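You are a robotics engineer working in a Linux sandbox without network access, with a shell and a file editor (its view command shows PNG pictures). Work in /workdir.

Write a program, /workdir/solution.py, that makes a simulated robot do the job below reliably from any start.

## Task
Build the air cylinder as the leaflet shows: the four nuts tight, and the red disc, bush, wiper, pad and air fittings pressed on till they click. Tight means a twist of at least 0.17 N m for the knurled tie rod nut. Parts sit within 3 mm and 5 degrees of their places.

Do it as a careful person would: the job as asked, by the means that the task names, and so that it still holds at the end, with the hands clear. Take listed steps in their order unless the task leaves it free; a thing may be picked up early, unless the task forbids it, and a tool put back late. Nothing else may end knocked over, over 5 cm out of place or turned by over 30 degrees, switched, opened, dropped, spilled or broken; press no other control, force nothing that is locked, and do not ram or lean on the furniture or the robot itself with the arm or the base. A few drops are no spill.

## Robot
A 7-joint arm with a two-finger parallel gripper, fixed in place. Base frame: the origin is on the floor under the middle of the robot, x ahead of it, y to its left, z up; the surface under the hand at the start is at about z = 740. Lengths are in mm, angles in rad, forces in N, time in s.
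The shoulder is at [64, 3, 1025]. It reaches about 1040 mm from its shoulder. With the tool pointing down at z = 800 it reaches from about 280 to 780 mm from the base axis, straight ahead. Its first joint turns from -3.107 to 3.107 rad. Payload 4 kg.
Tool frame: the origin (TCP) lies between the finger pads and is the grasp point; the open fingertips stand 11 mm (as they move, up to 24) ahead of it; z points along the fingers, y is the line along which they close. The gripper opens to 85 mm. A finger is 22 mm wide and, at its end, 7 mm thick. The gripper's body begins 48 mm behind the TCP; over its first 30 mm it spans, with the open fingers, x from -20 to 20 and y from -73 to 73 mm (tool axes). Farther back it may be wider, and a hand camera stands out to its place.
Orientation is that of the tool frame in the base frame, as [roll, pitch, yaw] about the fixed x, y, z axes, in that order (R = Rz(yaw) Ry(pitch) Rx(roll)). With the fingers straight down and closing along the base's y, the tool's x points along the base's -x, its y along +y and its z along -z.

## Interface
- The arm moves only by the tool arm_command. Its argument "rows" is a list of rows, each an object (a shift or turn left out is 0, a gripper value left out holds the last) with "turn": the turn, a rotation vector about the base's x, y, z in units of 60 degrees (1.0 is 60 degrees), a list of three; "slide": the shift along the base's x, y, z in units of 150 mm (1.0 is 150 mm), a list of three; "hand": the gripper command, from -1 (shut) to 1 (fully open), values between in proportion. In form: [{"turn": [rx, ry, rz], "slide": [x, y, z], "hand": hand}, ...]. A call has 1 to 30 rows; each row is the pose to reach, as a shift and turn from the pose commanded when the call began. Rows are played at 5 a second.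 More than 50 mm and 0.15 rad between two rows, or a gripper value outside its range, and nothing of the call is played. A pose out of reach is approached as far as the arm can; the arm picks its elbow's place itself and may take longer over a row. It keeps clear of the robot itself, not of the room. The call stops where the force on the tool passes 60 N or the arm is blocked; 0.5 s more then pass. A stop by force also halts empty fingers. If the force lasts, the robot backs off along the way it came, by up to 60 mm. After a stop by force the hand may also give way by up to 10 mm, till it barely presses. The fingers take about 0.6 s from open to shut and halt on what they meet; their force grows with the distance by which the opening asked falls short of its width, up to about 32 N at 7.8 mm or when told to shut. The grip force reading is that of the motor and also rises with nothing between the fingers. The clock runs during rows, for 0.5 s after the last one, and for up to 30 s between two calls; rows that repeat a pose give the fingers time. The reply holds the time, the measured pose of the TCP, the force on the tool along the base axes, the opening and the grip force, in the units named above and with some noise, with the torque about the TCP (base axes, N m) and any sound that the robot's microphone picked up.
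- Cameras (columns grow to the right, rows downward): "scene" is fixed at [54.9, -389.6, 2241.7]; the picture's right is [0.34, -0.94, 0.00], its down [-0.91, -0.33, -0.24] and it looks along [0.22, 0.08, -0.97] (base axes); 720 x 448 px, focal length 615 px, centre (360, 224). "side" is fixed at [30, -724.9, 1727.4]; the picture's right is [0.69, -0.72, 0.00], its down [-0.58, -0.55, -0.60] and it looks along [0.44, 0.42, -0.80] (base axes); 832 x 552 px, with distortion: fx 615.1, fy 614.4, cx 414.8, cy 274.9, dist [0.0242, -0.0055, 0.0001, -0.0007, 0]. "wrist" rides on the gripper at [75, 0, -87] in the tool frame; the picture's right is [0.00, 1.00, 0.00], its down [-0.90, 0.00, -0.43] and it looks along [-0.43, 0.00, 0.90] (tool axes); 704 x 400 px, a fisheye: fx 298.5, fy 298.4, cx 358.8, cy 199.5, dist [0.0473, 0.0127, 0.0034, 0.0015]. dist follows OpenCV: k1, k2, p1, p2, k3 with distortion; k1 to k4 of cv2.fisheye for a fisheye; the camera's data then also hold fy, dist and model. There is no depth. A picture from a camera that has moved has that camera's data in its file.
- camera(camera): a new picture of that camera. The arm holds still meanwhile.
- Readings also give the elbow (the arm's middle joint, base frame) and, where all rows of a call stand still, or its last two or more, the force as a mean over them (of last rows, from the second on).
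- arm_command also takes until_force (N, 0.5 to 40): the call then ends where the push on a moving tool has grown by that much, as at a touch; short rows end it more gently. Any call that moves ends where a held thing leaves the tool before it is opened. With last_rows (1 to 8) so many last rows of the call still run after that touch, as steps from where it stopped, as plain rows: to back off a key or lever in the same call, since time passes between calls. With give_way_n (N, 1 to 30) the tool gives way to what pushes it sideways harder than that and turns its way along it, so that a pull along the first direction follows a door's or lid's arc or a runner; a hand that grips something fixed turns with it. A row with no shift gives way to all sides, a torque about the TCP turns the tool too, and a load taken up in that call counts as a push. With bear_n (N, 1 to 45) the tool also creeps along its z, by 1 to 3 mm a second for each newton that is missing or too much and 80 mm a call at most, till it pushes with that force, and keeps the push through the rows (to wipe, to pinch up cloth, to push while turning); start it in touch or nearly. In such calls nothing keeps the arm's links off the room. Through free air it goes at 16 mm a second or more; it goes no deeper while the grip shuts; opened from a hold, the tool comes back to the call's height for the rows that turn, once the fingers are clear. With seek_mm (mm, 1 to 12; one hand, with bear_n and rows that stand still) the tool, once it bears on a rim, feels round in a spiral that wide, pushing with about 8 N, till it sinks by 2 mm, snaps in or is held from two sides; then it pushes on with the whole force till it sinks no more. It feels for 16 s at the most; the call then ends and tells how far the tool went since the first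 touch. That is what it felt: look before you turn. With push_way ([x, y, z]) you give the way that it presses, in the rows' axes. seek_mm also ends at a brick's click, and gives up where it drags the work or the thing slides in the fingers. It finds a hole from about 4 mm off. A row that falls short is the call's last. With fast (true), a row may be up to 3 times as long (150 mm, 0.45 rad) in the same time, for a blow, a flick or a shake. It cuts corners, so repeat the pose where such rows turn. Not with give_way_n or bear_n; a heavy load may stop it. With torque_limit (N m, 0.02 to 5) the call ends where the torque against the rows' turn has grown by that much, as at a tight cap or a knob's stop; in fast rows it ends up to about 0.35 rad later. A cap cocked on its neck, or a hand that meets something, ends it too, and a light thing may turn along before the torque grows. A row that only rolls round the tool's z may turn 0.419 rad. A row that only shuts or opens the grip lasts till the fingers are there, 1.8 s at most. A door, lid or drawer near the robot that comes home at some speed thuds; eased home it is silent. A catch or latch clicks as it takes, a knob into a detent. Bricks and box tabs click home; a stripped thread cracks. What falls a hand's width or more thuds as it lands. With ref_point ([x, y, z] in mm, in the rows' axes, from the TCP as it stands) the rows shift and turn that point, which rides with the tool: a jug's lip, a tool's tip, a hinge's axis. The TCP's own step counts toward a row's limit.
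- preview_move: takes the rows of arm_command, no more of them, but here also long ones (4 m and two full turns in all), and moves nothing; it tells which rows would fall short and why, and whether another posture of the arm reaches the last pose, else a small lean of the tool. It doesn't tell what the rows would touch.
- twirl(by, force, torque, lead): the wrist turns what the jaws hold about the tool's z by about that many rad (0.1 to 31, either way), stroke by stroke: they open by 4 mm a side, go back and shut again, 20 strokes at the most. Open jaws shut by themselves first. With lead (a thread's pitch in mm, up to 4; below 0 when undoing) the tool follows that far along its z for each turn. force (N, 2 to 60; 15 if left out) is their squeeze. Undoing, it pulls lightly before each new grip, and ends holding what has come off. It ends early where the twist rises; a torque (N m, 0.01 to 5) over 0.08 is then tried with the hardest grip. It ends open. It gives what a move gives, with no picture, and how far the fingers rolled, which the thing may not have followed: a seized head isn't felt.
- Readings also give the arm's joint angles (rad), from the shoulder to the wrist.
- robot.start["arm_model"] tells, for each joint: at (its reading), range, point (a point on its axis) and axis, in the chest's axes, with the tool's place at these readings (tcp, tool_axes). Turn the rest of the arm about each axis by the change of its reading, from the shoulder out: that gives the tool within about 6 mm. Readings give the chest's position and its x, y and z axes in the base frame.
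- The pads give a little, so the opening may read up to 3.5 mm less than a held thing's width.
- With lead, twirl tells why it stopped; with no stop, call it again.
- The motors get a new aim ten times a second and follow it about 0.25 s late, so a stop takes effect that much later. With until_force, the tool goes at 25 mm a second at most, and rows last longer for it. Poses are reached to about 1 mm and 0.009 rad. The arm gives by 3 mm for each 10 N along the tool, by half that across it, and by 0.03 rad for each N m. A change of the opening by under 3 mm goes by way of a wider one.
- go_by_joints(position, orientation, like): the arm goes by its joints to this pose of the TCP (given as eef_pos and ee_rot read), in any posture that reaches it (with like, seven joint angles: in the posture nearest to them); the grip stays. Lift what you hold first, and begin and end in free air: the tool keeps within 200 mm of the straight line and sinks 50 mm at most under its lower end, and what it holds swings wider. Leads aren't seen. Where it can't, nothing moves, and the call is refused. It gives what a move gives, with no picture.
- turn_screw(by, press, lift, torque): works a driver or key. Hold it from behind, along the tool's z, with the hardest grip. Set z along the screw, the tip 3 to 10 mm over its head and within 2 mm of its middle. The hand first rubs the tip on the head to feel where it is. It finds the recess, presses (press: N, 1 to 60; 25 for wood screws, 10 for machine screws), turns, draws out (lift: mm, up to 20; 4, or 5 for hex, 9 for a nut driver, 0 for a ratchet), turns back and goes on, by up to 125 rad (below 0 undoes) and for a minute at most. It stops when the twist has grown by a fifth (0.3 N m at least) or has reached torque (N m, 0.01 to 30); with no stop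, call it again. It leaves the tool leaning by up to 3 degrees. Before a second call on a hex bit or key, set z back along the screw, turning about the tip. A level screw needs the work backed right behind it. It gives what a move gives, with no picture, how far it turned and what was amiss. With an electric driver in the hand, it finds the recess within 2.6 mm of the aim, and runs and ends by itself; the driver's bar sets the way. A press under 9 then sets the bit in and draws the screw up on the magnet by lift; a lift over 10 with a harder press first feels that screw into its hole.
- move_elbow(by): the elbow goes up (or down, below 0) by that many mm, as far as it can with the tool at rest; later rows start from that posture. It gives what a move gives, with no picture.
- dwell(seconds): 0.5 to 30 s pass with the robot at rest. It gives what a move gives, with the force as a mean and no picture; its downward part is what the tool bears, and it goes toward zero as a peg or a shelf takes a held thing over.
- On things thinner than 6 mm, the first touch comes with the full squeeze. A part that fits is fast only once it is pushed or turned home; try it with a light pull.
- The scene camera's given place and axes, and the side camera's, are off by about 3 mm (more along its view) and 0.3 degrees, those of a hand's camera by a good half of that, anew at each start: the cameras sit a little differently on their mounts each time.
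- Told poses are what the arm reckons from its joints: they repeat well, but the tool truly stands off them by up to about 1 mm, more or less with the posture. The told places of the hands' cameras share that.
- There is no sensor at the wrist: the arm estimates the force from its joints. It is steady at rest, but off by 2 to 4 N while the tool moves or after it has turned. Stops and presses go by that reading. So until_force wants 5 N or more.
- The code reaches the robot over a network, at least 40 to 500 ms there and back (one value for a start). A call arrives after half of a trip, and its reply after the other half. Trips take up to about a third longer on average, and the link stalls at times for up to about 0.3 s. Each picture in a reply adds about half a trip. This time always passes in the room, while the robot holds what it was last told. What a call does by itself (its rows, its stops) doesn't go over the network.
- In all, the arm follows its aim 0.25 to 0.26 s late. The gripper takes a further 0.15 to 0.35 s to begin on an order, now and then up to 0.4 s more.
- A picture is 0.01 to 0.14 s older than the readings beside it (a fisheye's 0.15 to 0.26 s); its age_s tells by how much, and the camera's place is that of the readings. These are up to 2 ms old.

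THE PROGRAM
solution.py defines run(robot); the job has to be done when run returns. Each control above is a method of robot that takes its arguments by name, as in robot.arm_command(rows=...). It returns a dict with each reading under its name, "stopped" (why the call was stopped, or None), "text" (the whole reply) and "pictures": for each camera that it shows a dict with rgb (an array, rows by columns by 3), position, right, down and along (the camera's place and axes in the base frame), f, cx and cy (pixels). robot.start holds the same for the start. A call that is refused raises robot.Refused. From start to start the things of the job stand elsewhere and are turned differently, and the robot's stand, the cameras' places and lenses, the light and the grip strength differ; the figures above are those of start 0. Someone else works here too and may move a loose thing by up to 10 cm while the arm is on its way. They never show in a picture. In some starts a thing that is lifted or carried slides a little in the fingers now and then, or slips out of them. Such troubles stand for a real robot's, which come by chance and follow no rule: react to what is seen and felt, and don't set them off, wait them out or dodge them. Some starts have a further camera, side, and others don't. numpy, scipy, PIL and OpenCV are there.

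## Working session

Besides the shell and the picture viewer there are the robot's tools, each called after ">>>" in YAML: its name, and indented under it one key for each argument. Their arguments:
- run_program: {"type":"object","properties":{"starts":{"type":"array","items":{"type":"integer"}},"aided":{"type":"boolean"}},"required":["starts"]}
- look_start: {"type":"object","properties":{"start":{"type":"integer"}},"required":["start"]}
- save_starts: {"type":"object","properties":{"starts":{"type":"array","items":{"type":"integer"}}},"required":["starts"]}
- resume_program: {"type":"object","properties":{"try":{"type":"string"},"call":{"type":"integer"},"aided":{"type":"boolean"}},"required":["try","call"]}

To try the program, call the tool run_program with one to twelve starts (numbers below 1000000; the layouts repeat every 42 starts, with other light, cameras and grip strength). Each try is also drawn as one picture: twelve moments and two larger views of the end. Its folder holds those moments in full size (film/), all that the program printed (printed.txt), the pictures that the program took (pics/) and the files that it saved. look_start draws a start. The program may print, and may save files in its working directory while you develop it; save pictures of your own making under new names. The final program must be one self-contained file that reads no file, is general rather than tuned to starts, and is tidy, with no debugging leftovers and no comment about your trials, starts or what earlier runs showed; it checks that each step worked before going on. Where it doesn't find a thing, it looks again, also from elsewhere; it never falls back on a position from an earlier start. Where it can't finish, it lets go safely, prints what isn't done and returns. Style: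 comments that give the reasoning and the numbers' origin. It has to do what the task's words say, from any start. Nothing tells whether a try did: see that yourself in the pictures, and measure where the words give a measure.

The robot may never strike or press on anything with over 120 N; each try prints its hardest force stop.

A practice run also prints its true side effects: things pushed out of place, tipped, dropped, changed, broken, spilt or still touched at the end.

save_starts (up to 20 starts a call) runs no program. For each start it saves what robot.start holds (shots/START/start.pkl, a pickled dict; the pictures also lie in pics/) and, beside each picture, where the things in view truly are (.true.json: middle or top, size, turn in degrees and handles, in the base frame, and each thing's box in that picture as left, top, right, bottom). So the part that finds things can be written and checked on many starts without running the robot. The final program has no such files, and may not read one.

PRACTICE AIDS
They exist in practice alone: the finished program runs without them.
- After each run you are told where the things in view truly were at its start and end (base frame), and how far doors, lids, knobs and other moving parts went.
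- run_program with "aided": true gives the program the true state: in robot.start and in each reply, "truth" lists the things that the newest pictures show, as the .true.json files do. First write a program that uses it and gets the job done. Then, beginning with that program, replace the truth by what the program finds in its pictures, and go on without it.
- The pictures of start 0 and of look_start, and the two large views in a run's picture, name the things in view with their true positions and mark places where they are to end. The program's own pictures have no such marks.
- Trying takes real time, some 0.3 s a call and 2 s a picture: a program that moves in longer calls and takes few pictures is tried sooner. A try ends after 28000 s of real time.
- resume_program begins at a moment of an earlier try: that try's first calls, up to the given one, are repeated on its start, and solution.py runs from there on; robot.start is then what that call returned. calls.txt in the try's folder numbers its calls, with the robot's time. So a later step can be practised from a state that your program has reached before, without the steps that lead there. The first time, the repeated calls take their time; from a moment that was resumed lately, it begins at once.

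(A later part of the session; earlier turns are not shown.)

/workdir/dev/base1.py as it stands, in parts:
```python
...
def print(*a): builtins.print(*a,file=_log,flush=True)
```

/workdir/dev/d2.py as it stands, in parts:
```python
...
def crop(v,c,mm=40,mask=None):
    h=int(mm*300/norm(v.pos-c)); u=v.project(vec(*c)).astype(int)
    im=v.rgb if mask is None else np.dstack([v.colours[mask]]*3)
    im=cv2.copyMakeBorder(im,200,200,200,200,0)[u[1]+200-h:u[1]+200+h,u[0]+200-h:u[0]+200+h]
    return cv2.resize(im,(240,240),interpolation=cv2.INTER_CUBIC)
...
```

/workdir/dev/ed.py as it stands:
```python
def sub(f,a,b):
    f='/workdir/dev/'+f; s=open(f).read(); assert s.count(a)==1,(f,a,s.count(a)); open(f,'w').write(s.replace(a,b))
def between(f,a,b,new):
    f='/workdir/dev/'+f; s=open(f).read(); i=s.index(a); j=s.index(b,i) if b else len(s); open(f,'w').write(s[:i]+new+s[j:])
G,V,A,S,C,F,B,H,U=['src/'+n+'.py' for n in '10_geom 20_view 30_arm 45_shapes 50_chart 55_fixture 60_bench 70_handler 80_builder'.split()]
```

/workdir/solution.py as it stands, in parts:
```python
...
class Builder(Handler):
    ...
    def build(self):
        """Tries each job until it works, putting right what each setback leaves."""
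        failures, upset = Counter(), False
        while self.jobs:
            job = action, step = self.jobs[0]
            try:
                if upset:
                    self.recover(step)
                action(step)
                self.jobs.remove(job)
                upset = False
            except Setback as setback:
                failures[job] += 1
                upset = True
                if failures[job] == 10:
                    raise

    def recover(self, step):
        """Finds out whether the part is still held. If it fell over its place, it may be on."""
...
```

>>> run_program:
  starts: [73,54,55,56]

```text
start 73: the program ran to its end; ended at 1394 s after 635 calls; force stops 0; side effects: none; picture: runs/054_start73/film.png
truly, at the start (base frame, mm): barrel seal middle [375.0, 574.0, 750.0], turned -42.0 degrees; piston rod middle [333.0, 280.0, 808.0], turned 49.0 degrees; piston seal middle [446.0, 614.0, 744.0], turned -24.0 degrees; sensor ring middle [365.0, 730.0, 743.0], turned -40.0 degrees; cushion ring middle [191.0, 546.0, 743.0], turned -64.0 degrees; cylinder barrel middle [672.0, 281.0, 772.0], turned 156.0 degrees; cylinder head middle [789.0, 148.0, 758.0], turned -92.0 degrees; retaining disc middle [311.0, 502.0, 752.0], turned -45.0 degrees; knurled tie rod nut middle [527.0, 497.0, 751.0], turned -12.0 degrees; knurled tie rod nut middle [206.0, 452.0, 751.0], turned -107.0 degrees; knurled tie rod nut middle [258.0, 354.0, 751.0], turned -112.0 degrees; knurled tie rod nut middle [412.0, 311.0, 751.0], turned 151.0 degrees; rod bush middle [328.0, 376.0, 752.0], turned 12.0 degrees; rod wiper ring middle [128.0, 515.0, 744.0], turned -42.0 degrees; pressure pad middle [460.0, 145.0, 752.0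], turned -171.0 degrees; air fitting middle [576.0, 316.0, 755.0], turned 21.0 degrees
truly, at the end (base frame, mm): barrel seal middle [467.0, 396.0, 774.0], turned -41.0 degrees; piston rod middle [466.0, 396.0, 836.0], turned 110.0 degrees; piston seal middle [466.0, 396.0, 792.0], turned 36.0 degrees; sensor ring middle [466.0, 396.0, 799.0], turned -37.0 degrees; cushion ring middle [466.0, 396.0, 813.0], turned -115.0 degrees; cylinder barrel middle [466.0, 396.0, 808.0], turned 155.0 degrees; cylinder head middle [477.0, 385.0, 852.0], turned -45.0 degrees; retaining disc middle [466.0, 396.0, 806.0], turned -32.0 degrees; knurled tie rod nut middle [509.0, 396.0, 869.0], turned -43.0 degrees; knurled tie rod nut middle [424.0, 396.0, 869.0], turned -177.0 degrees; knurled tie rod nut middle [467.0, 354.0, 869.0], turned -134.0 degrees; knurled tie rod nut middle [467.0, 438.0, 869.0], turned 57.0 degrees; rod bush middle [466.0, 396.0, 866.0], turned 12.0 degrees; rod wiper ring middle [466.0, 396.0, 882.0], turned -41.0 degrees; pressure pad middle [466.0, 396.0, 903.0], turned -170.0 degrees; air fitting middle [426.0, 437.0, 778.0], turned -155.0 degrees

start 54: the program ran to its end; ended at 1338 s after 579 calls; force stops 0; side effects: none; picture: runs/054_start54/film.png
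truly, at the start (base frame, mm): barrel seal middle [566.0, 40.0, 750.0], turned -93.0 degrees; piston rod middle [595.0, -497.0, 808.0], turned 132.0 degrees; piston seal middle [632.0, 130.0, 744.0], turned -102.0 degrees; sensor ring middle [636.0, 201.0, 743.0], turned -101.0 degrees; cushion ring middle [382.0, 33.0, 743.0], turned -100.0 degrees; cylinder barrel middle [721.0, -319.0, 772.0], turned -2.0 degrees; cylinder head middle [514.0, -600.0, 758.0], turned 168.0 degrees; retaining disc middle [475.0, 35.0, 752.0], turned -90.0 degrees; knurled tie rod nut middle [384.0, -324.0, 751.0], turned -159.0 degrees; knurled tie rod nut middle [352.0, -425.0, 751.0], turned -4.0 degrees; knurled tie rod nut middle [308.0, -213.0, 751.0], turned -74.0 degrees; knurled tie rod nut middle [642.0, -44.0, 751.0], turned -55.0 degrees; rod bush middle [654.0, -419.0, 752.0], turned -121.0 degrees; rod wiper ring middle [396.0, 187.0, 744.0], turned -76.0 degrees; pressure pad middle [388.0, -269.0, 752.0], turned -179.0 degrees; air fitting middle [577.0, -258.0, 755.0], turned -166.0 degrees
truly, at the end (base frame, mm): barrel seal middle [510.0, -149.0, 774.0], turned -94.0 degrees; piston rod middle [510.0, -150.0, 835.0], turned 132.0 degrees; piston seal middle [510.0, -150.0, 792.0], turned -98.0 degrees; sensor ring middle [510.0, -150.0, 799.0], turned -136.0 degrees; cushion ring middle [510.0, -149.0, 813.0], turned -140.0 degrees; cylinder barrel middle [510.0, -149.0, 808.0], turned -17.0 degrees; cylinder head middle [510.0, -164.0, 852.0], turned -91.0 degrees; retaining disc middle [510.0, -150.0, 806.0], turned -73.0 degrees; knurled tie rod nut middle [480.0, -180.0, 869.0], turned 156.0 degrees; knurled tie rod nut middle [540.0, -180.0, 869.0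], turned 1.0 degrees; knurled tie rod nut middle [480.0, -120.0, 869.0], turned -50.0 degrees; knurled tie rod nut middle [540.0, -120.0, 869.0], turned -80.0 degrees; rod bush middle [510.0, -149.0, 866.0], turned -105.0 degrees; rod wiper ring middle [510.0, -149.0, 882.0], turned -75.0 degrees; pressure pad middle [510.0, -150.0, 903.0], turned -179.0 degrees; air fitting middle [510.0, -92.0, 778.0], turned 14.0 degrees

start 55: the program ran to its end; ended at 1207 s after 544 calls; force stops 0; side effects: none; picture: runs/054_start55/film.png
truly, at the start (base frame, mm): barrel seal middle [371.0, 479.0, 749.0], turned -45.0 degrees; piston rod middle [432.0, 130.0, 808.0], turned 178.0 degrees; piston seal middle [427.0, 568.0, 744.0], turned -18.0 degrees; sensor ring middle [387.0, 670.0, 743.0], turned -19.0 degrees; cushion ring middle [249.0, 366.0, 743.0], turned -64.0 degrees; cylinder barrel middle [811.0, 2.0, 772.0], turned -157.0 degrees; cylinder head middle [812.0, 178.0, 758.0], turned -153.0 degrees; retaining disc middle [345.0, 392.0, 752.0], turned -49.0 degrees; knurled tie rod nut middle [318.0, 191.0, 751.0], turned -157.0 degrees; knurled tie rod nut middle [560.0, 41.0, 751.0], turned -62.0 degrees; knurled tie rod nut middle [699.0, 274.0, 751.0], turned 104.0 degrees; knurled tie rod nut middle [639.0, 246.0, 751.0], turned 106.0 degrees; rod bush middle [571.0, -43.0, 752.0], turned -153.0 degrees; rod wiper ring middle [192.0, 467.0, 744.0], turned -67.0 degrees; pressure pad middle [524.0, 468.0, 752.0], turned 166.0 degrees; air fitting middle [629.0, 339.0, 755.0], turned 110.0 degrees
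truly, at the end (base frame, mm): barrel seal middle [502.0, 291.0, 774.0], turned -90.0 degrees; piston rod middle [502.0, 290.0, 835.0], turned 178.0 degrees; piston seal middle [502.0, 290.0, 792.0], turned -26.0 degrees; sensor ring middle [502.0, 290.0, 799.0], turned 1.0 degrees; cushion ring middle [502.0, 290.0, 813.0], turned -110.0 degrees; cylinder barrel middle [502.0, 290.0, 808.0], turned -170.0 degrees; cylinder head middle [512.0, 280.0, 852.0], turned -45.0 degrees; retaining disc middle [502.0, 290.0, 806.0], turned -46.0 degrees; knurled tie rod nut middle [502.0, 332.0, 869.0], turned -177.0 degrees; knurled tie rod nut middle [544.0, 290.0, 869.0], turned -72.0 degrees; knurled tie rod nut middle [460.0, 290.0, 869.0], turned 96.0 degrees; knurled tie rod nut middle [502.0, 247.0, 869.0], turned 103.0 degrees; rod bush middle [502.0, 290.0, 866.0], turned -139.0 degrees; rod wiper ring middle [502.0, 290.0, 882.0], turned -66.0 degrees; pressure pad middle [502.0, 290.0, 903.0], turned 168.0 degrees; air fitting middle [543.0, 249.0, 863.0], turned 108.0 degrees

start 56: the program ran to its end; ended at 1525 s after 634 calls; force stops 0; side effects: none; picture: runs/054_start56/film.png
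truly, at the start (base frame, mm): barrel seal middle [379.0, 599.0, 748.0], turned -40.0 degrees; piston rod middle [310.0, 345.0, 808.0], turned 139.0 degrees; piston seal middle [342.0, 683.0, 744.0], turned -47.0 degrees; sensor ring middle [293.0, 738.0, 743.0], turned -58.0 degrees; cushion ring middle [246.0, 524.0, 743.0], turned -50.0 degrees; cylinder barrel middle [620.0, 403.0, 772.0], turned 118.0 degrees; cylinder head middle [693.0, 292.0, 758.0], turned -37.0 degrees; retaining disc middle [313.0, 496.0, 752.0], turned -46.0 degrees; knurled tie rod nut middle [221.0, 479.0, 751.0], turned -47.0 degrees; knurled tie rod nut middle [455.0, 155.0, 751.0], turned -22.0 degrees; knurled tie rod nut middle [385.0, 284.0, 751.0], turned 3.0 degrees; knurled tie rod nut middle [815.0, 357.0, 751.0], turned 74.0 degrees; rod bush middle [717.0, 73.0, 752.0], turned 25.0 degrees; rod wiper ring middle [226.0, 640.0, 744.0], turned -77.0 degrees; pressure pad middle [152.0, 507.0, 752.0], turned -166.0 degrees; air fitting middle [530.0, 321.0, 755.0], turned 119.0 degrees
truly, at the end (base frame, mm): barrel seal middle [466.0, 396.0, 774.0], turned -39.0 degrees; piston rod middle [467.0, 396.0, 836.0], turned 139.0 degrees; piston seal middle [467.0, 396.0, 792.0], turned -42.0 degrees; sensor ring middle [467.0, 396.0, 799.0], turned -65.0 degrees; cushion ring middle [467.0, 397.0, 813.0], turned -143.0 degrees; cylinder barrel middle [466.0, 396.0, 808.0], turned 119.0 degrees; cylinder head middle [477.0, 386.0, 852.0], turned -45.0 degrees; retaining disc middle [467.0, 396.0, 806.0], turned -47.0 degrees; knurled tie rod nut middle [509.0, 396.0, 869.0], turned -100.0 degrees; knurled tie rod nut middle [467.0, 354.0, 869.0], turned -8.0 degrees;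 knurled tie rod nut middle [467.0, 438.0, 869.0], turned -40.0 degrees; knurled tie rod nut middle [424.0, 396.0, 869.0], turned -7.0 degrees; rod bush middle [467.0, 397.0, 866.0], turned -20.0 degrees; rod wiper ring middle [467.0, 397.0, 882.0], turned -79.0 degrees; pressure pad middle [467.0, 396.0, 903.0], turned 166.0 degrees; air fitting middle [507.0, 355.0, 863.0], turned -47.0 degrees
```

```bash
cd /workdir; ls runs/054_start54; wc -c runs/054_*/printed.txt; head -5 runs/054_start54/calls.txt | cut -c1-200; cut -d' ' -f2- runs/054_start73/calls.txt | sed 's/[0-9.]\+/N/g' | sort | uniq -c | sort -rn | head -12 | cut -c1-170; md5sum solution.py; cp solution.py dev/final_v1.py; df -h /workdir | tail -1
```

```text
calls.txt
film
film.png
pics
printed.txt
solution.py
0 runs/054_start54/printed.txt
0 runs/054_start55/printed.txt
0 runs/054_start56/printed.txt
0 runs/054_start73/printed.txt
0 total
1 3.9 s go_by_joints
2 8.4 s arm_command
3 8.6 s camera
4 10.4 s arm_command
5 10.6 s camera
    515 N s arm_command
    111 N s camera
      5 N s go_by_joints
      4 N s twirl
4c998a97cf8e95abee3921d9b5740820  solution.py
/dev/vda        252G   12G   71G  14% /
```

View /workdir/runs/054_start54/film.png

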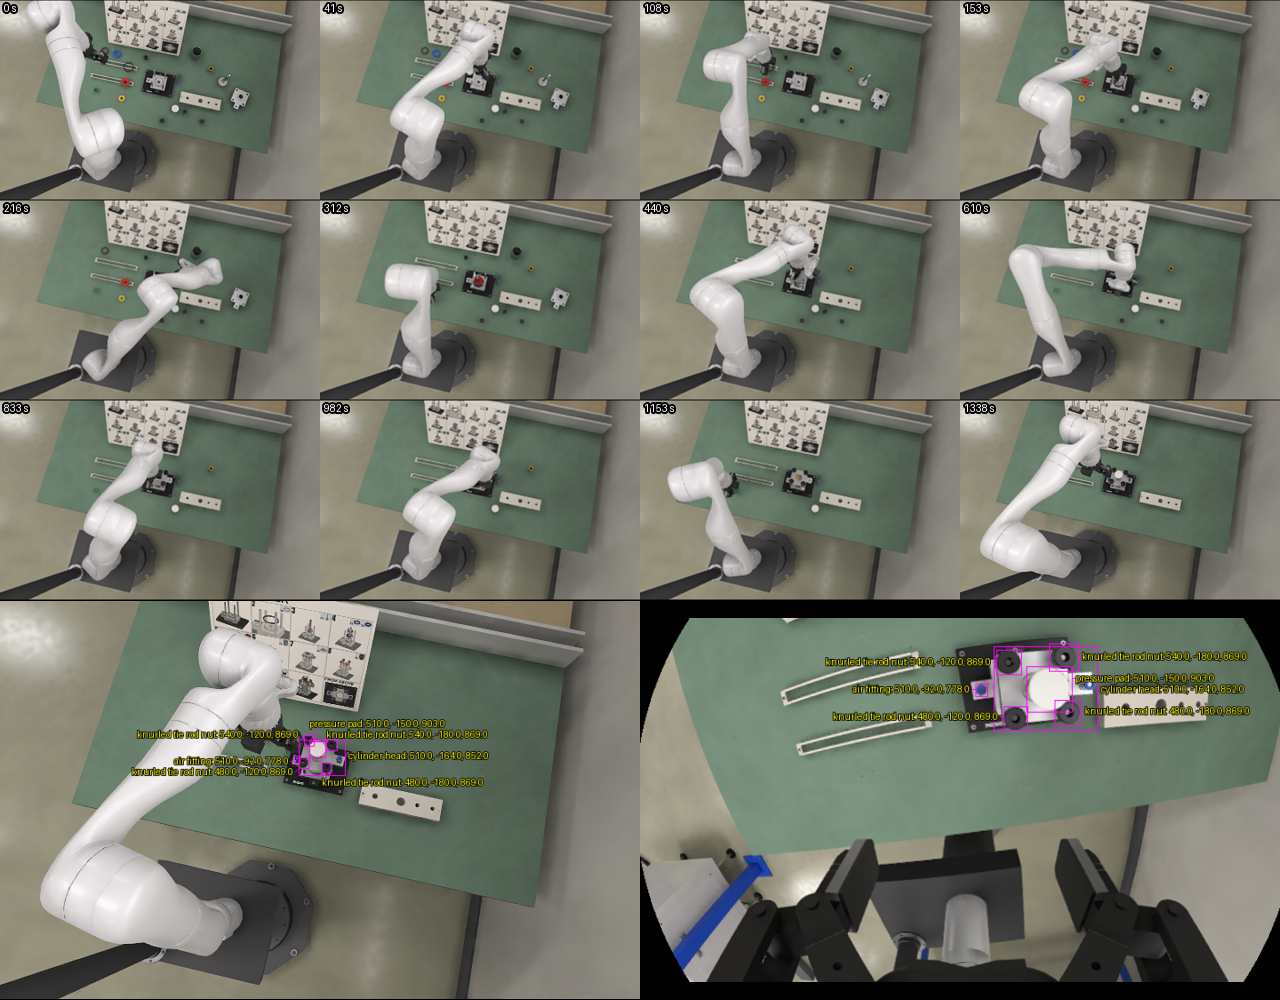

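```bash
cd /workdir/dev; python - <<'E'
from ed import *
sub(U,'''                if failures[job] == 10:
                    raise
''','''                if failures[job] == 10:
                    raise
                print(f"Trying again to {action.__name__} the {step.shape.name}: {setback}.")
''')
E
./fin; grep -n "def undo" -A32 ../solution.py; grep -n "def tighten" -A50 ../solution.py; cp ../solution.py final_v2.py
```

```text
2231 lines 113442 bytes
2087:    def undo(self):
2088-        """A part that has sprung loose looks as before, and clicks again only once it has been
2089-        right off. So the parts are pulled off, the last first, until one comes without a pop."""
2090-        for step in OUTSIDE[::-1]:
2091-            if step in self.bench.built and self.loose():
2092-                if self.shape:
2093-                    self.put_down()
2094-                self.pull_off(step)
2095-        if self.loose():
2096-            print("Not done: the red disc may have sprung loose, and is out of reach.")
2097-        self.snaps, self.pops = self.snaps - self.pops + self.loose(), 0
2098-        raise Setback("a part keeps springing loose")
2099-
2100-    def grip_again(self, step):
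2101-        grip, held = self.holds[step]
2102-        away = grip.shifted(self.bench.fixture.axes @ [0, step.swerve, step.hover - step.seat])
2103-        self.travel(away, step.shape.width + PLAY)
2104-        self.way_out = away.pos
2105-        self.touch(grip.shifted(UP * 15))
2106-        self.settle(grip.shifted(UP * 15))
2107-        self.touch(grip.shifted(UP * 1.5))  # clear of the part below
2108-        self.set_opening(step.shape.width - 14)
2109-        self.shape, self.held, self.picked_at = step.shape, held.backed(1.5), grip.pos
2110-
2111-    def pull_off(self, step):
2112-        self.grip_again(step)
2113-        del self.bench.built[step]
2114-        self.pulled_off.add(step)
2115-        if (self.fit, step) not in self.jobs:
2116-            self.jobs.insert(0, (self.fit, step))
2117-        self.move(self.aim.shifted(UP * (step.entry + 3 - step.seat)), 4)
2118-        self.back_out()
2119-
2014:    def tighten(self, step):
2015-        """Turns a nut until the wrist feels 0.19 N m. A weak grip slips at little more, and may
2016-        do so before that is felt; three goes are more than the thread has left."""
2017-        for _ in range(3):
2018-            self.reach_nut(step, step.seat)
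2019-            self.twirl(by=7, force=60, torque=0.19, lead=1.25)
2020-            tight = "rose to the torque" in self.stopped
2021-            self.withdraw()
2022-            if tight:
2023-                return
2024-        print("A nut is down and was turned with the hardest grip, but its twist was not felt.")
2025-
2026-    def retighten(self, step):
2027-        """Each nut takes some load off those before it, so all are gone over again, with the
2028-        hardest grip, until the fingers slip on the knurl."""
2029-        self.reach_nut(step, step.seat)
2030-        self.set_opening(0)
2031-        gripped = abs(self.opening - NUT.width) < 3.5
2032-        self.play(self.line(self.aim.turned(-1.2 * UP, self.aim.pos)))
2033-        self.set_opening(NUT.width + 8)
2034-        self.withdraw()
2035-        if not gripped:
2036-            raise Setback("the fingers did not get hold of a nut")
2037-
2038-    def fingertips(self, step):
2039-        """The poses, and the opening, with which the fingertips rest on a part that is home. They
2040-        stand astride the rod. Deep down they lean out over a tie rod, so that the palm passes
2041-        the rod's end; at the base's port they lean away from the head."""
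2042-        shape, poses = step.shape, []
2043-        opening = max(21, 2 * shape.bore + 1) if shape.bore else 0
2044-        ways, lean, out = np.arange(4) * np.pi / 2, 0, 0
2045-        if shape in (RED, YELLOW):
2046-            ways, lean, out, opening = ways + np.pi / 4, 0.5, 11, 22
2047-        elif step.swerve:
2048-            ways, lean, out = [np.pi / 2], 0.4, 3
2049-        for way in ways:
2050-            for side in (1, -1) if lean else (1,):
2051-                axes = hand_axes(way + np.pi * (side < 0), [0, side * lean, 0])
2052-                top = vec(*step.spot, step.seat + shape.height) + out * level(way)
2053-                corner = axes @ [11 * side * bool(lean), 0, tip_ahead(opening)]
2054-                poses.append(self.bench.fixture * Pose(top - corner, axes))
2055-        poses = [p for p in poses if all(self.posture(p.backed(b)) is not None for b in (0, 90))]
2056-        return sorted(poses, key=self.turning), opening
2057-
2058-    def press_home(self, step, attempt):
2059-        """Presses on a part from above, harder and harder if a click is to come."""
2060-        if step.shape is WIPER and step in self.pulled_off:
2061-            # A loose bush may hang on the wiper, and it clicks only if it is pushed itself.
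2062-            self.pulled_off.remove(step)
2063-            self.grip_again(OUTSIDE[0])
2064-            self.touch(self.aim.shifted(-6 * UP), 8, 2)
```

```bash
cd /workdir; cmp solution.py dev/final_v2.py && echo same; grep -c "DEV\|log(" solution.py; grep -n "Trying again" solution.py; ls runs | tail -5
```

```text
same
1
1828:                print(f"Trying again to {action.__name__} the {step.shape.name}: {setback}.")
053_start73
054_start54
054_start55
054_start56
054_start73
```

```bash
cd /workdir; grep -n "DEV\|log(" solution.py
```

```text
270:        r, g, b = cv2.split(np.log(cv2.GaussianBlur(self.rgb.astype(np.float32), (0, 0), 0.6) + 10))
```

>>> run_program:
  starts: [32,33,34,35,36,37,38,39,40,41]

```text
start 32: the program ran to its end; ended at 1175 s after 535 calls; force stops 0; side effects: none; picture: runs/055_start32/film.png
truly, at the start (base frame, mm): barrel seal middle [393.0, 491.0, 750.0], turned -40.0 degrees; piston rod middle [580.0, 384.0, 808.0], turned -33.0 degrees; piston seal middle [436.0, 554.0, 744.0], turned -43.0 degrees; sensor ring middle [360.0, 627.0, 743.0], turned -68.0 degrees; cushion ring middle [245.0, 418.0, 743.0], turned -46.0 degrees; cylinder barrel middle [774.0, -39.0, 772.0], turned -149.0 degrees; cylinder head middle [855.0, 155.0, 758.0], turned -100.0 degrees; retaining disc middle [346.0, 396.0, 752.0], turned -45.0 degrees; knurled tie rod nut middle [491.0, 493.0, 751.0], turned 168.0 degrees; knurled tie rod nut middle [349.0, 311.0, 751.0], turned -98.0 degrees; knurled tie rod nut middle [575.0, 29.0, 751.0], turned -179.0 degrees; knurled tie rod nut middle [673.0, 204.0, 751.0], turned 25.0 degrees; rod bush middle [625.0, -4.0, 752.0], turned -74.0 degrees; rod wiper ring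 middle [176.0, 422.0, 744.0], turned -27.0 degrees; pressure pad middle [631.0, 291.0, 752.0], turned 72.0 degrees; air fitting middle [449.0, 80.0, 755.0], turned -23.0 degrees
truly, at the end (base frame, mm): barrel seal middle [502.0, 290.0, 774.0], turned -25.0 degrees; piston rod middle [502.0, 290.0, 835.0], turned -33.0 degrees; piston seal middle [502.0, 290.0, 792.0], turned -41.0 degrees; sensor ring middle [502.0, 290.0, 799.0], turned -64.0 degrees; cushion ring middle [502.0, 290.0, 813.0], turned 2.0 degrees; cylinder barrel middle [502.0, 290.0, 808.0], turned -147.0 degrees; cylinder head middle [512.0, 279.0, 852.0], turned -46.0 degrees; retaining disc middle [502.0, 290.0, 806.0], turned -56.0 degrees; knurled tie rod nut middle [502.0, 247.0, 869.0], turned 163.0 degrees; knurled tie rod nut middle [502.0, 332.0, 869.0], turned -165.0 degrees; knurled tie rod nut middle [544.0, 290.0, 869.0], turned 166.0 degrees; knurled tie rod nut middle [460.0, 290.0, 869.0], turned 13.0 degrees; rod bush middle [502.0, 290.0, 866.0], turned -60.0 degrees; rod wiper ring middle [502.0, 290.0, 882.0], turned -29.0 degrees; pressure pad middle [502.0, 290.0, 903.0], turned 56.0 degrees; air fitting middle [542.0, 249.0, 863.0], turned -116.0 degrees

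start 33: the program ran to its end; ended at 1268 s after 529 calls; force stops 0; side effects: none; picture: runs/055_start33/film.png
truly, at the start (base frame, mm): barrel seal middle [538.0, -365.0, 742.0], turned -136.0 degrees; piston rod middle [0.0, -495.0, 808.0], turned 158.0 degrees; piston seal middle [570.0, -236.0, 752.0], turned -129.0 degrees; sensor ring middle [619.0, -188.0, 751.0], turned -135.0 degrees; cushion ring middle [405.0, -139.0, 743.0], turned -132.0 degrees; cylinder barrel middle [293.0, -557.0, 772.0], turned -26.0 degrees; cylinder head middle [193.0, -710.0, 758.0], turned 65.0 degrees; retaining disc middle [429.0, -244.0, 752.0], turned -139.0 degrees; knurled tie rod nut middle [582.0, -325.0, 751.0], turned -61.0 degrees; knurled tie rod nut middle [245.0, -514.0, 751.0], turned -124.0 degrees; knurled tie rod nut middle [340.0, -126.0, 751.0], turned -14.0 degrees; knurled tie rod nut middle [142.0, -372.0, 751.0], turned 34.0 degrees; rod bush middle [318.0, -228.0, 752.0], turned -148.0 degrees; rod wiper ring middle [480.0, -131.0, 744.0], turned -155.0 degrees; pressure pad middle [457.0, -441.0, 752.0], turned 92.0 degrees; air fitting middle [264.0, -415.0, 765.0], turned -54.0 degrees
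truly, at the end (base frame, mm): barrel seal middle [326.0, -395.0, 774.0], turned -136.0 degrees; piston rod middle [326.0, -396.0, 836.0], turned 159.0 degrees; piston seal middle [326.0, -396.0, 792.0], turned -135.0 degrees; sensor ring middle [326.0, -396.0, 799.0], turned -135.0 degrees; cushion ring middle [326.0, -396.0, 813.0], turned 178.0 degrees; cylinder barrel middle [326.0, -396.0, 808.0], turned -27.0 degrees; cylinder head middle [315.0, -407.0, 852.0], turned -135.0 degrees; retaining disc middle [326.0, -396.0, 806.0], turned -137.0 degrees; knurled tie rod nut middle [325.0, -354.0, 869.0], turned -39.0 degrees; knurled tie rod nut middle [368.0, -396.0, 869.0], turned -146.0 degrees; knurled tie rod nut middle [325.0, -438.0, 869.0], turned -26.0 degrees; knurled tie rod nut middle [283.0, -396.0, 869.0], turned 34.0 degrees; rod bush middle [326.0, -396.0, 866.0], turned -132.0 degrees; rod wiper ring middle [326.0, -396.0, 882.0], turned 147.0 degrees; pressure pad middle [326.0, -396.0, 903.0], turned 92.0 degrees; air fitting middle [285.0, -437.0, 863.0], turned 142.0 degrees

start 34: the program ran to its end; ended at 1396 s after 634 calls; force stops 0; side effects: none; picture: runs/055_start34/film.png
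truly, at the start (base frame, mm): barrel seal middle [485.0, 563.0, 742.0], turned -39.0 degrees; piston rod middle [669.0, 285.0, 808.0], turned -14.0 degrees; piston seal middle [284.0, 610.0, 744.0], turned -48.0 degrees; sensor ring middle [400.0, 666.0, 743.0], turned -11.0 degrees; cushion ring middle [293.0, 496.0, 749.0], turned -43.0 degrees; cylinder barrel middle [535.0, 124.0, 772.0], turned 32.0 degrees; cylinder head middle [811.0, 155.0, 758.0], turned 130.0 degrees; retaining disc middle [351.0, 464.0, 752.0], turned -42.0 degrees; knurled tie rod nut middle [644.0, 214.0, 751.0], turned -93.0 degrees; knurled tie rod nut middle [174.0, 493.0, 751.0], turned 55.0 degrees; knurled tie rod nut middle [700.0, 382.0, 751.0], turned -110.0 degrees; knurled tie rod nut middle [660.0, 38.0, 751.0], turned -59.0 degrees; rod bush middle [431.0, 256.0, 752.0], turned -77.0 degrees; rod wiper ring middle [232.0, 553.0, 749.0], turned -26.0 degrees; pressure pad middle [295.0, 407.0, 752.0], turned -130.0 degrees; air fitting middle [404.0, 209.0, 755.0], turned 58.0 degrees
truly, at the end (base frame, mm): barrel seal middle [502.0, 360.0, 774.0], turned -10.0 degrees; piston rod middle [502.0, 361.0, 835.0], turned -11.0 degrees; piston seal middle [502.0, 361.0, 792.0], turned -52.0 degrees; sensor ring middle [502.0, 361.0, 799.0], turned -5.0 degrees; cushion ring middle [502.0, 361.0, 813.0], turned -31.0 degrees; cylinder barrel middle [502.0, 361.0, 808.0], turned 34.0 degrees; cylinder head middle [512.0, 350.0, 852.0], turned -46.0 degrees; retaining disc middle [502.0, 361.0, 806.0], turned -40.0 degrees; knurled tie rod nut middle [502.0, 318.0, 869.0], turned -116.0 degrees; knurled tie rod nut middle [460.0, 361.0, 869.0], turned -2.0 degrees; knurled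 tie rod nut middle [502.0, 403.0, 869.0], turned -132.0 degrees; knurled tie rod nut middle [544.0, 361.0, 869.0], turned -77.0 degrees; rod bush middle [502.0, 361.0, 866.0], turned -61.0 degrees; rod wiper ring middle [502.0, 361.0, 882.0], turned -60.0 degrees; pressure pad middle [502.0, 361.0, 903.0], turned -130.0 degrees; air fitting middle [542.0, 319.0, 863.0], turned -33.0 degrees
Trying again to fit the piston rod: the arm did not get through (stopped in row 11: the held thing left the tool; the commanded pose is now the measured one).
Trying again to fit the cylinder head: the arm did not get through (stopped in row 1: the held thing left the tool; the commanded pose is now the measured one).
Trying again to fit the tie rod nut: the arm did not get through (stopped in row 10: the held thing left the tool; the commanded pose is now the measured one).
Trying again to fit the rod wiper ring: the arm did not get through (stopped in row 15: the held thing left the tool; the commanded pose is now the measured one).

start 35: the program ran to its end; ended at 1368 s after 546 calls; force stops 0; side effects: none; picture: runs/055_start35/film.png
truly, at the start (base frame, mm): barrel seal middle [479.0, 481.0, 746.0], turned -42.0 degrees; piston rod middle [535.0, 76.0, 808.0], turned -158.0 degrees; piston seal middle [375.0, 581.0, 752.0], turned -45.0 degrees; sensor ring middle [405.0, 710.0, 743.0], turned -20.0 degrees; cushion ring middle [281.0, 451.0, 743.0], turned -77.0 degrees; cylinder barrel middle [477.0, 245.0, 772.0], turned -6.0 degrees; cylinder head middle [791.0, 188.0, 758.0], turned 20.0 degrees; retaining disc middle [382.0, 431.0, 752.0], turned -45.0 degrees; knurled tie rod nut middle [507.0, 155.0, 751.0], turned -30.0 degrees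; knurled tie rod nut middle [593.0, 419.0, 751.0], turned 79.0 degrees; knurled tie rod nut middle [178.0, 438.0, 751.0], turned 61.0 degrees; knurled tie rod nut middle [350.0, 234.0, 751.0], turned 35.0 degrees; rod bush middle [423.0, 176.0, 752.0], turned 156.0 degrees; rod wiper ring middle [237.0, 506.0, 744.0], turned -31.0 degrees; pressure pad middle [389.0, 276.0, 752.0], turned 41.0 degrees; air fitting middle [711.0, 250.0, 755.0], turned -139.0 degrees
truly, at the end (base frame, mm): barrel seal middle [537.0, 326.0, 774.0], turned -47.0 degrees; piston rod middle [537.0, 326.0, 835.0], turned -158.0 degrees; piston seal middle [537.0, 326.0, 792.0], turned -45.0 degrees; sensor ring middle [538.0, 326.0, 799.0], turned -86.0 degrees; cushion ring middle [537.0, 326.0, 813.0], turned -118.0 degrees; cylinder barrel middle [537.0, 326.0, 808.0], turned -21.0 degrees; cylinder head middle [548.0, 315.0, 852.0], turned -45.0 degrees; retaining disc middle [537.0, 326.0, 806.0], turned -45.0 degrees; knurled tie rod nut middle [580.0, 325.0, 869.0], turned -37.0 degrees; knurled tie rod nut middle [537.0, 368.0, 869.0], turned 15.0 degrees; knurled tie rod nut middle [495.0, 325.0, 869.0], turned 57.0 degrees; knurled tie rod nut middle [537.0, 283.0, 869.0], turned 20.0 degrees; rod bush middle [537.0, 326.0, 866.0], turned 172.0 degrees; rod wiper ring middle [537.0, 326.0, 882.0], turned -31.0 degrees; pressure pad middle [537.0, 326.0, 903.0], turned 39.0 degrees; air fitting middle [496.0, 366.0, 778.0], turned -124.0 degrees
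Trying again to fit the sensor ring: the sensor ring could not be got between the fingers.

start 36: the program ran to its end; ended at 1236 s after 537 calls; force stops 0; side effects: none; picture: runs/055_start36/film.png
truly, at the start (base frame, mm): barrel seal middle [519.0, 460.0, 742.0], turned -14.0 degrees; piston rod middle [818.0, 52.0, 808.0], turned -82.0 degrees; piston seal middle [331.0, 516.0, 750.0], turned -46.0 degrees; sensor ring middle [179.0, 527.0, 747.0], turned -7.0 degrees; cushion ring middle [220.0, 430.0, 743.0], turned -63.0 degrees; cylinder barrel middle [604.0, 25.0, 772.0], turned -117.0 degrees; cylinder head middle [657.0, 217.0, 758.0], turned -101.0 degrees; retaining disc middle [346.0, 396.0, 752.0], turned -45.0 degrees; knurled tie rod nut middle [400.0, 569.0, 751.0], turned 68.0 degrees; knurled tie rod nut middle [342.0, 320.0, 751.0], turned 15.0 degrees; knurled tie rod nut middle [443.0, 519.0, 751.0], turned -15.0 degrees; knurled tie rod nut middle [399.0, 175.0, 751.0], turned 100.0 degrees; rod bush middle [464.0, 100.0, 752.0], turned -70.0 degrees; rod wiper ring middle [241.0, 349.0, 744.0], turned -73.0 degrees; pressure pad middle [574.0, 400.0, 752.0], turned -148.0 degrees; air fitting middle [554.0, 100.0, 755.0], turned 120.0 degrees
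truly, at the end (base frame, mm): barrel seal middle [502.0, 290.0, 774.0], turned -13.0 degrees; piston rod middle [502.0, 290.0, 835.0], turned -82.0 degrees; piston seal middle [502.0, 290.0, 792.0], turned -82.0 degrees; sensor ring middle [502.0, 290.0, 799.0], turned -30.0 degrees; cushion ring middle [502.0, 290.0, 813.0], turned -110.0 degrees; cylinder barrel middle [502.0, 290.0, 808.0], turned -110.0 degrees; cylinder head middle [512.0, 280.0, 852.0], turned -45.0 degrees; retaining disc middle [502.0, 290.0, 806.0], turned -45.0 degrees; knurled tie rod nut middle [460.0, 290.0, 869.0], turned 57.0 degrees; knurled tie rod nut middle [502.0, 247.0, 869.0], turned 8.0 degrees; knurled tie rod nut middle [544.0, 290.0, 869.0], turned -32.0 degrees; knurled tie rod nut middle [502.0, 332.0, 869.0], turned 30.0 degrees; rod bush middle [502.0, 290.0, 866.0], turned -58.0 degrees; rod wiper ring middle [502.0, 290.0, 882.0], turned -73.0 degrees; pressure pad middle [502.0, 290.0, 903.0], turned -147.0 degrees; air fitting middle [542.0, 249.0, 863.0], turned -148.0 degrees
Trying again to fit the sensor ring: the arm did not get through (stopped in row 7: the held thing left the tool; the commanded pose is now the measured one).

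start 37: the program ran to its end; ended at 1438 s after 691 calls; force stops 0; side effects: none; picture: runs/055_start37/film.png
truly, at the start (base frame, mm): barrel seal middle [537.0, 121.0, 744.0], turned -111.0 degrees; piston rod middle [404.0, -384.0, 808.0], turned 100.0 degrees; piston seal middle [500.0, 260.0, 750.0], turned -93.0 degrees; sensor ring middle [432.0, 396.0, 748.0], turned -68.0 degrees; cushion ring middle [347.0, 293.0, 743.0], turned -110.0 degrees; cylinder barrel middle [332.0, 98.0, 772.0], turned 156.0 degrees; cylinder head middle [619.0, -332.0, 758.0], turned -169.0 degrees; retaining disc middle [425.0, 185.0, 752.0], turned -90.0 degrees; knurled tie rod nut middle [271.0, 265.0, 751.0], turned -76.0 degrees; knurled tie rod nut middle [556.0, -182.0, 751.0], turned -27.0 degrees; knurled tie rod nut middle [285.0, -262.0, 751.0], turned 122.0 degrees; knurled tie rod nut middle [272.0, -39.0, 751.0], turned 66.0 degrees; rod bush middle [290.0, -117.0, 752.0], turned -58.0 degrees; rod wiper ring middle [441.0, 316.0, 750.0], turned -90.0 degrees; pressure pad middle [314.0, 202.0, 752.0], turned 178.0 degrees; air fitting middle [543.0, -29.0, 755.0], turned -80.0 degrees
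truly, at the end (base frame, mm): barrel seal middle [460.0, 0.0, 774.0], turned -126.0 degrees; piston rod middle [460.0, 0.0, 835.0], turned 87.0 degrees; piston seal middle [460.0, 1.0, 792.0], turned -108.0 degrees; sensor ring middle [460.0, 0.0, 799.0], turned -40.0 degrees; cushion ring middle [460.0, 1.0, 813.0], turned -146.0 degrees; cylinder barrel middle [460.0, 1.0, 808.0], turned 156.0 degrees; cylinder head middle [460.0, -14.0, 852.0], turned -90.0 degrees; retaining disc middle [460.0, 0.0, 806.0], turned -77.0 degrees; knurled tie rod nut middle [430.0, 30.0, 869.0], turned -96.0 degrees; knurled tie rod nut middle [430.0, -30.0, 869.0], turned -38.0 degrees; knurled tie rod nut middle [490.0, -30.0, 869.0], turned 101.0 degrees; knurled tie rod nut middle [490.0, 30.0, 869.0], turned 38.0 degrees; rod bush middle [460.0, 1.0, 866.0], turned -44.0 degrees; rod wiper ring middle [460.0, 1.0, 882.0], turned -97.0 degrees; pressure pad middle [460.0, 0.0, 903.0], turned 177.0 degrees; air fitting middle [460.0, -57.0, 863.0], turned 11.0 degrees
Trying again to fit the rod wiper ring: the rod wiper ring does not go in.

start 38: the program ran to its end; ended at 1304 s after 591 calls; force stops 0; side effects: none; picture: runs/055_start38/film.png
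truly, at the start (base frame, mm): barrel seal middle [544.0, -39.0, 746.0], turned -97.0 degrees; piston rod middle [324.0, -212.0, 808.0], turned 138.0 degrees; piston seal middle [498.0, 128.0, 750.0], turned -95.0 degrees; sensor ring middle [597.0, 60.0, 743.0], turned -87.0 degrees; cushion ring middle [374.0, 71.0, 743.0], turned -96.0 degrees; cylinder barrel middle [278.0, -509.0, 772.0], turned -74.0 degrees; cylinder head middle [537.0, -343.0, 758.0], turned -74.0 degrees; retaining disc middle [427.0, -13.0, 752.0], turned -95.0 degrees; knurled tie rod nut middle [324.0, 20.0, 751.0], turned -91.0 degrees; knurled tie rod nut middle [571.0, -186.0, 751.0], turned 54.0 degrees; knurled tie rod nut middle [310.0, -131.0, 751.0], turned -44.0 degrees; knurled tie rod nut middle [303.0, -82.0, 751.0], turned -55.0 degrees; rod bush middle [334.0, -393.0, 752.0], turned 157.0 degrees; rod wiper ring middle [331.0, 163.0, 744.0], turned -70.0 degrees; pressure pad middle [398.0, -75.0, 752.0], turned 180.0 degrees; air fitting middle [608.0, -472.0, 755.0], turned 151.0 degrees
truly, at the end (base frame, mm): barrel seal middle [460.0, -199.0, 774.0], turned -161.0 degrees; piston rod middle [460.0, -200.0, 835.0], turned 123.0 degrees; piston seal middle [460.0, -199.0, 792.0], turned 152.0 degrees; sensor ring middle [460.0, -200.0, 799.0], turned -84.0 degrees; cushion ring middle [460.0, -199.0, 813.0], turned -134.0 degrees; cylinder barrel middle [460.0, -200.0, 808.0], turned -75.0 degrees; cylinder head middle [460.0, -214.0, 852.0], turned -90.0 degrees; retaining disc middle [460.0, -200.0, 806.0], turned -79.0 degrees; knurled tie rod nut middle [430.0, -170.0, 869.0], turned -163.0 degrees; knurled tie rod nut middle [490.0, -170.0, 869.0], turned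 29.0 degrees; knurled tie rod nut middle [430.0, -230.0, 869.0], turned -81.0 degrees; knurled tie rod nut middle [490.0, -230.0, 869.0], turned -117.0 degrees; rod bush middle [460.0, -199.0, 866.0], turned -171.0 degrees; rod wiper ring middle [460.0, -199.0, 882.0], turned -74.0 degrees; pressure pad middle [460.0, -200.0, 903.0], turned -167.0 degrees; air fitting middle [460.0, -257.0, 863.0], turned 149.0 degrees

start 39: the program ran to its end; ended at 1322 s after 588 calls; force stops 0; side effects: none; picture: runs/055_start39/film.png
truly, at the start (base frame, mm): barrel seal middle [527.0, 106.0, 747.0], turned -80.0 degrees; piston rod middle [549.0, -73.0, 808.0], turned -75.0 degrees; piston seal middle [558.0, 212.0, 744.0], turned -90.0 degrees; sensor ring middle [578.0, 303.0, 743.0], turned -114.0 degrees; cushion ring middle [295.0, 199.0, 743.0], turned -128.0 degrees; cylinder barrel middle [275.0, -169.0, 772.0], turned -146.0 degrees; cylinder head middle [513.0, -334.0, 758.0], turned -19.0 degrees; retaining disc middle [425.0, 135.0, 752.0], turned -90.0 degrees; knurled tie rod nut middle [541.0, -177.0, 751.0], turned 36.0 degrees; knurled tie rod nut middle [351.0, -80.0, 751.0], turned 170.0 degrees; knurled tie rod nut middle [327.0, -293.0, 751.0], turned 167.0 degrees; knurled tie rod nut middle [326.0, -3.0, 751.0], turned -88.0 degrees; rod bush middle [721.0, -261.0, 752.0], turned 111.0 degrees; rod wiper ring middle [474.0, 295.0, 744.0], turned -66.0 degrees; pressure pad middle [290.0, 62.0, 752.0], turned -35.0 degrees; air fitting middle [342.0, -426.0, 755.0], turned -6.0 degrees
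truly, at the end (base frame, mm): barrel seal middle [460.0, -50.0, 774.0], turned -88.0 degrees; piston rod middle [460.0, -50.0, 835.0], turned -76.0 degrees; piston seal middle [460.0, -50.0, 792.0], turned 172.0 degrees; sensor ring middle [460.0, -50.0, 799.0], turned -113.0 degrees; cushion ring middle [460.0, -50.0, 813.0], turned -165.0 degrees; cylinder barrel middle [460.0, -49.0, 808.0], turned -148.0 degrees; cylinder head middle [460.0, -65.0, 852.0], turned -91.0 degrees; retaining disc middle [460.0, -50.0, 806.0], turned -90.0 degrees; knurled tie rod nut middle [430.0, -80.0, 869.0], turned 27.0 degrees; knurled tie rod nut middle [490.0, -20.0, 869.0], turned 155.0 degrees; knurled tie rod nut middle [430.0, -20.0, 869.0], turned 163.0 degrees; knurled tie rod nut middle [490.0, -80.0, 869.0], turned -154.0 degrees; rod bush middle [460.0, -50.0, 866.0], turned 79.0 degrees; rod wiper ring middle [460.0, -50.0, 882.0], turned -98.0 degrees; pressure pad middle [460.0, -50.0, 903.0], turned -79.0 degrees; air fitting middle [460.0, 8.0, 778.0], turned -7.0 degrees

start 40: the program ran to its end; ended at 1720 s after 823 calls; force stops 0; side effects: none; picture: runs/055_start40/film.png
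truly, at the start (base frame, mm): barrel seal middle [570.0, 35.0, 750.0], turned -90.0 degrees; piston rod middle [666.0, -161.0, 756.0], turned -89.0 degrees; piston seal middle [659.0, -1.0, 744.0], turned -70.0 degrees; sensor ring middle [641.0, 228.0, 743.0], turned -88.0 degrees; cushion ring middle [375.0, 112.0, 743.0], turned -69.0 degrees; cylinder barrel middle [482.0, -607.0, 772.0], turned 172.0 degrees; cylinder head middle [595.0, -375.0, 758.0], turned 165.0 degrees; retaining disc middle [476.0, 35.0, 752.0], turned -95.0 degrees; knurled tie rod nut middle [384.0, -105.0, 751.0], turned -29.0 degrees; knurled tie rod nut middle [409.0, -11.0, 751.0], turned -17.0 degrees; knurled tie rod nut middle [381.0, -230.0, 751.0], turned 57.0 degrees; knurled tie rod nut middle [539.0, -278.0, 751.0], turned -101.0 degrees; rod bush middle [350.0, -297.0, 752.0], turned -20.0 degrees; rod wiper ring middle [542.0, 100.0, 744.0], turned -57.0 degrees; pressure pad middle [316.0, -24.0, 752.0], turned -99.0 degrees; air fitting middle [651.0, -294.0, 755.0], turned -40.0 degrees
truly, at the end (base frame, mm): barrel seal middle [510.0, -149.0, 774.0], turned -90.0 degrees; piston rod middle [510.0, -150.0, 835.0], turned 169.0 degrees; piston seal middle [510.0, -150.0, 792.0], turned -57.0 degrees; sensor ring middle [510.0, -150.0, 799.0], turned -87.0 degrees; cushion ring middle [510.0, -150.0, 813.0], turned -109.0 degrees; cylinder barrel middle [510.0, -150.0, 808.0], turned 169.0 degrees; cylinder head middle [510.0, -165.0, 852.0], turned -91.0 degrees; retaining disc middle [510.0, -150.0, 806.0], turned -99.0 degrees; knurled tie rod nut middle [480.0, -180.0, 869.0], turned -32.0 degrees; knurled tie rod nut middle [480.0, -120.0, 869.0], turned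 -41.0 degrees; knurled tie rod nut middle [540.0, -180.0, 869.0], turned 60.0 degrees; knurled tie rod nut middle [540.0, -120.0, 869.0], turned -106.0 degrees; rod bush middle [510.0, -150.0, 866.0], turned -67.0 degrees; rod wiper ring middle [510.0, -150.0, 882.0], turned -56.0 degrees; pressure pad middle [510.0, -150.0, 903.0], turned 125.0 degrees; air fitting middle [509.0, -208.0, 863.0], turned -10.0 degrees
Trying again to fit the pressure pad: the arm did not get through (stopped in row 10: the held thing left the tool; the commanded pose is now the measured one).
Trying again to fit the air fitting: the air fitting is not where it was.
Trying again to fit the air fitting: the air fitting is not where it was.
Trying again to fit the air fitting: the air fitting is not where it was.
Trying again to fit the air fitting: the air fitting is not where it was.
Stopped: the air fitting is nowhere to be seen.
Not done: fit air fitting (1).

start 41: the program ran to its end; ended at 1273 s after 552 calls; force stops 0; side effects: none; picture: runs/055_start41/film.png
truly, at the start (base frame, mm): barrel seal middle [395.0, 573.0, 742.0], turned -68.0 degrees; piston rod middle [614.0, 22.0, 808.0], turned 6.0 degrees; piston seal middle [260.0, 676.0, 744.0], turned -54.0 degrees; sensor ring middle [366.0, 680.0, 743.0], turned -49.0 degrees; cushion ring middle [215.0, 606.0, 743.0], turned -28.0 degrees; cylinder barrel middle [467.0, 516.0, 772.0], turned 103.0 degrees; cylinder head middle [731.0, 232.0, 758.0], turned -98.0 degrees; retaining disc middle [241.0, 497.0, 752.0], turned -49.0 degrees; knurled tie rod nut middle [210.0, 360.0, 751.0], turned -108.0 degrees; knurled tie rod nut middle [419.0, 83.0, 751.0], turned -55.0 degrees; knurled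 tie rod nut middle [395.0, 206.0, 751.0], turned -166.0 degrees; knurled tie rod nut middle [596.0, 269.0, 751.0], turned 105.0 degrees; rod bush middle [544.0, 338.0, 752.0], turned -7.0 degrees; rod wiper ring middle [113.0, 653.0, 748.0], turned -53.0 degrees; pressure pad middle [137.0, 426.0, 752.0], turned -5.0 degrees; air fitting middle [522.0, 478.0, 755.0], turned 119.0 degrees
truly, at the end (base frame, mm): barrel seal middle [395.0, 396.0, 774.0], turned -68.0 degrees; piston rod middle [396.0, 396.0, 835.0], turned 6.0 degrees; piston seal middle [396.0, 396.0, 792.0], turned -67.0 degrees; sensor ring middle [396.0, 396.0, 799.0], turned -52.0 degrees; cushion ring middle [396.0, 396.0, 813.0], turned -42.0 degrees; cylinder barrel middle [396.0, 396.0, 808.0], turned 100.0 degrees; cylinder head middle [406.0, 386.0, 852.0], turned -46.0 degrees; retaining disc middle [396.0, 396.0, 806.0], turned -50.0 degrees; knurled tie rod nut middle [396.0, 354.0, 869.0], turned -139.0 degrees; knurled tie rod nut middle [354.0, 396.0, 869.0], turned -81.0 degrees; knurled tie rod nut middle [396.0, 438.0, 869.0], turned 106.0 degrees; knurled tie rod nut middle [438.0, 396.0, 869.0], turned 78.0 degrees; rod bush middle [396.0, 396.0, 866.0], turned 7.0 degrees; rod wiper ring middle [396.0, 396.0, 882.0], turned -90.0 degrees; pressure pad middle [396.0, 396.0, 903.0], turned -7.0 degrees; air fitting middle [436.0, 355.0, 863.0], turned 30.0 degrees
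```

```bash
cd /workdir
python - <<'E'
from PIL import Image, ImageDraw
W=Image.new('RGB',(4*400,3*250))
for k,n in enumerate(range(32,42)):
    im=Image.open(f'/workdir/runs/055_start{n}/film.png').convert('RGB').crop((640+120,600,1280-120,850))
    ImageDraw.Draw(im).text((4,236),str(n),fill='white'); W.paste(im,(k%4*400,k//4*250))
W.save('/tmp/ends.png')
E
ls runs/055_start40/pics | grep png | wc -l; ls runs/055_start40/pics | tail -4
```

```text
220
879_wrist.json
879_wrist.png
881_wrist.json
881_wrist.png
```

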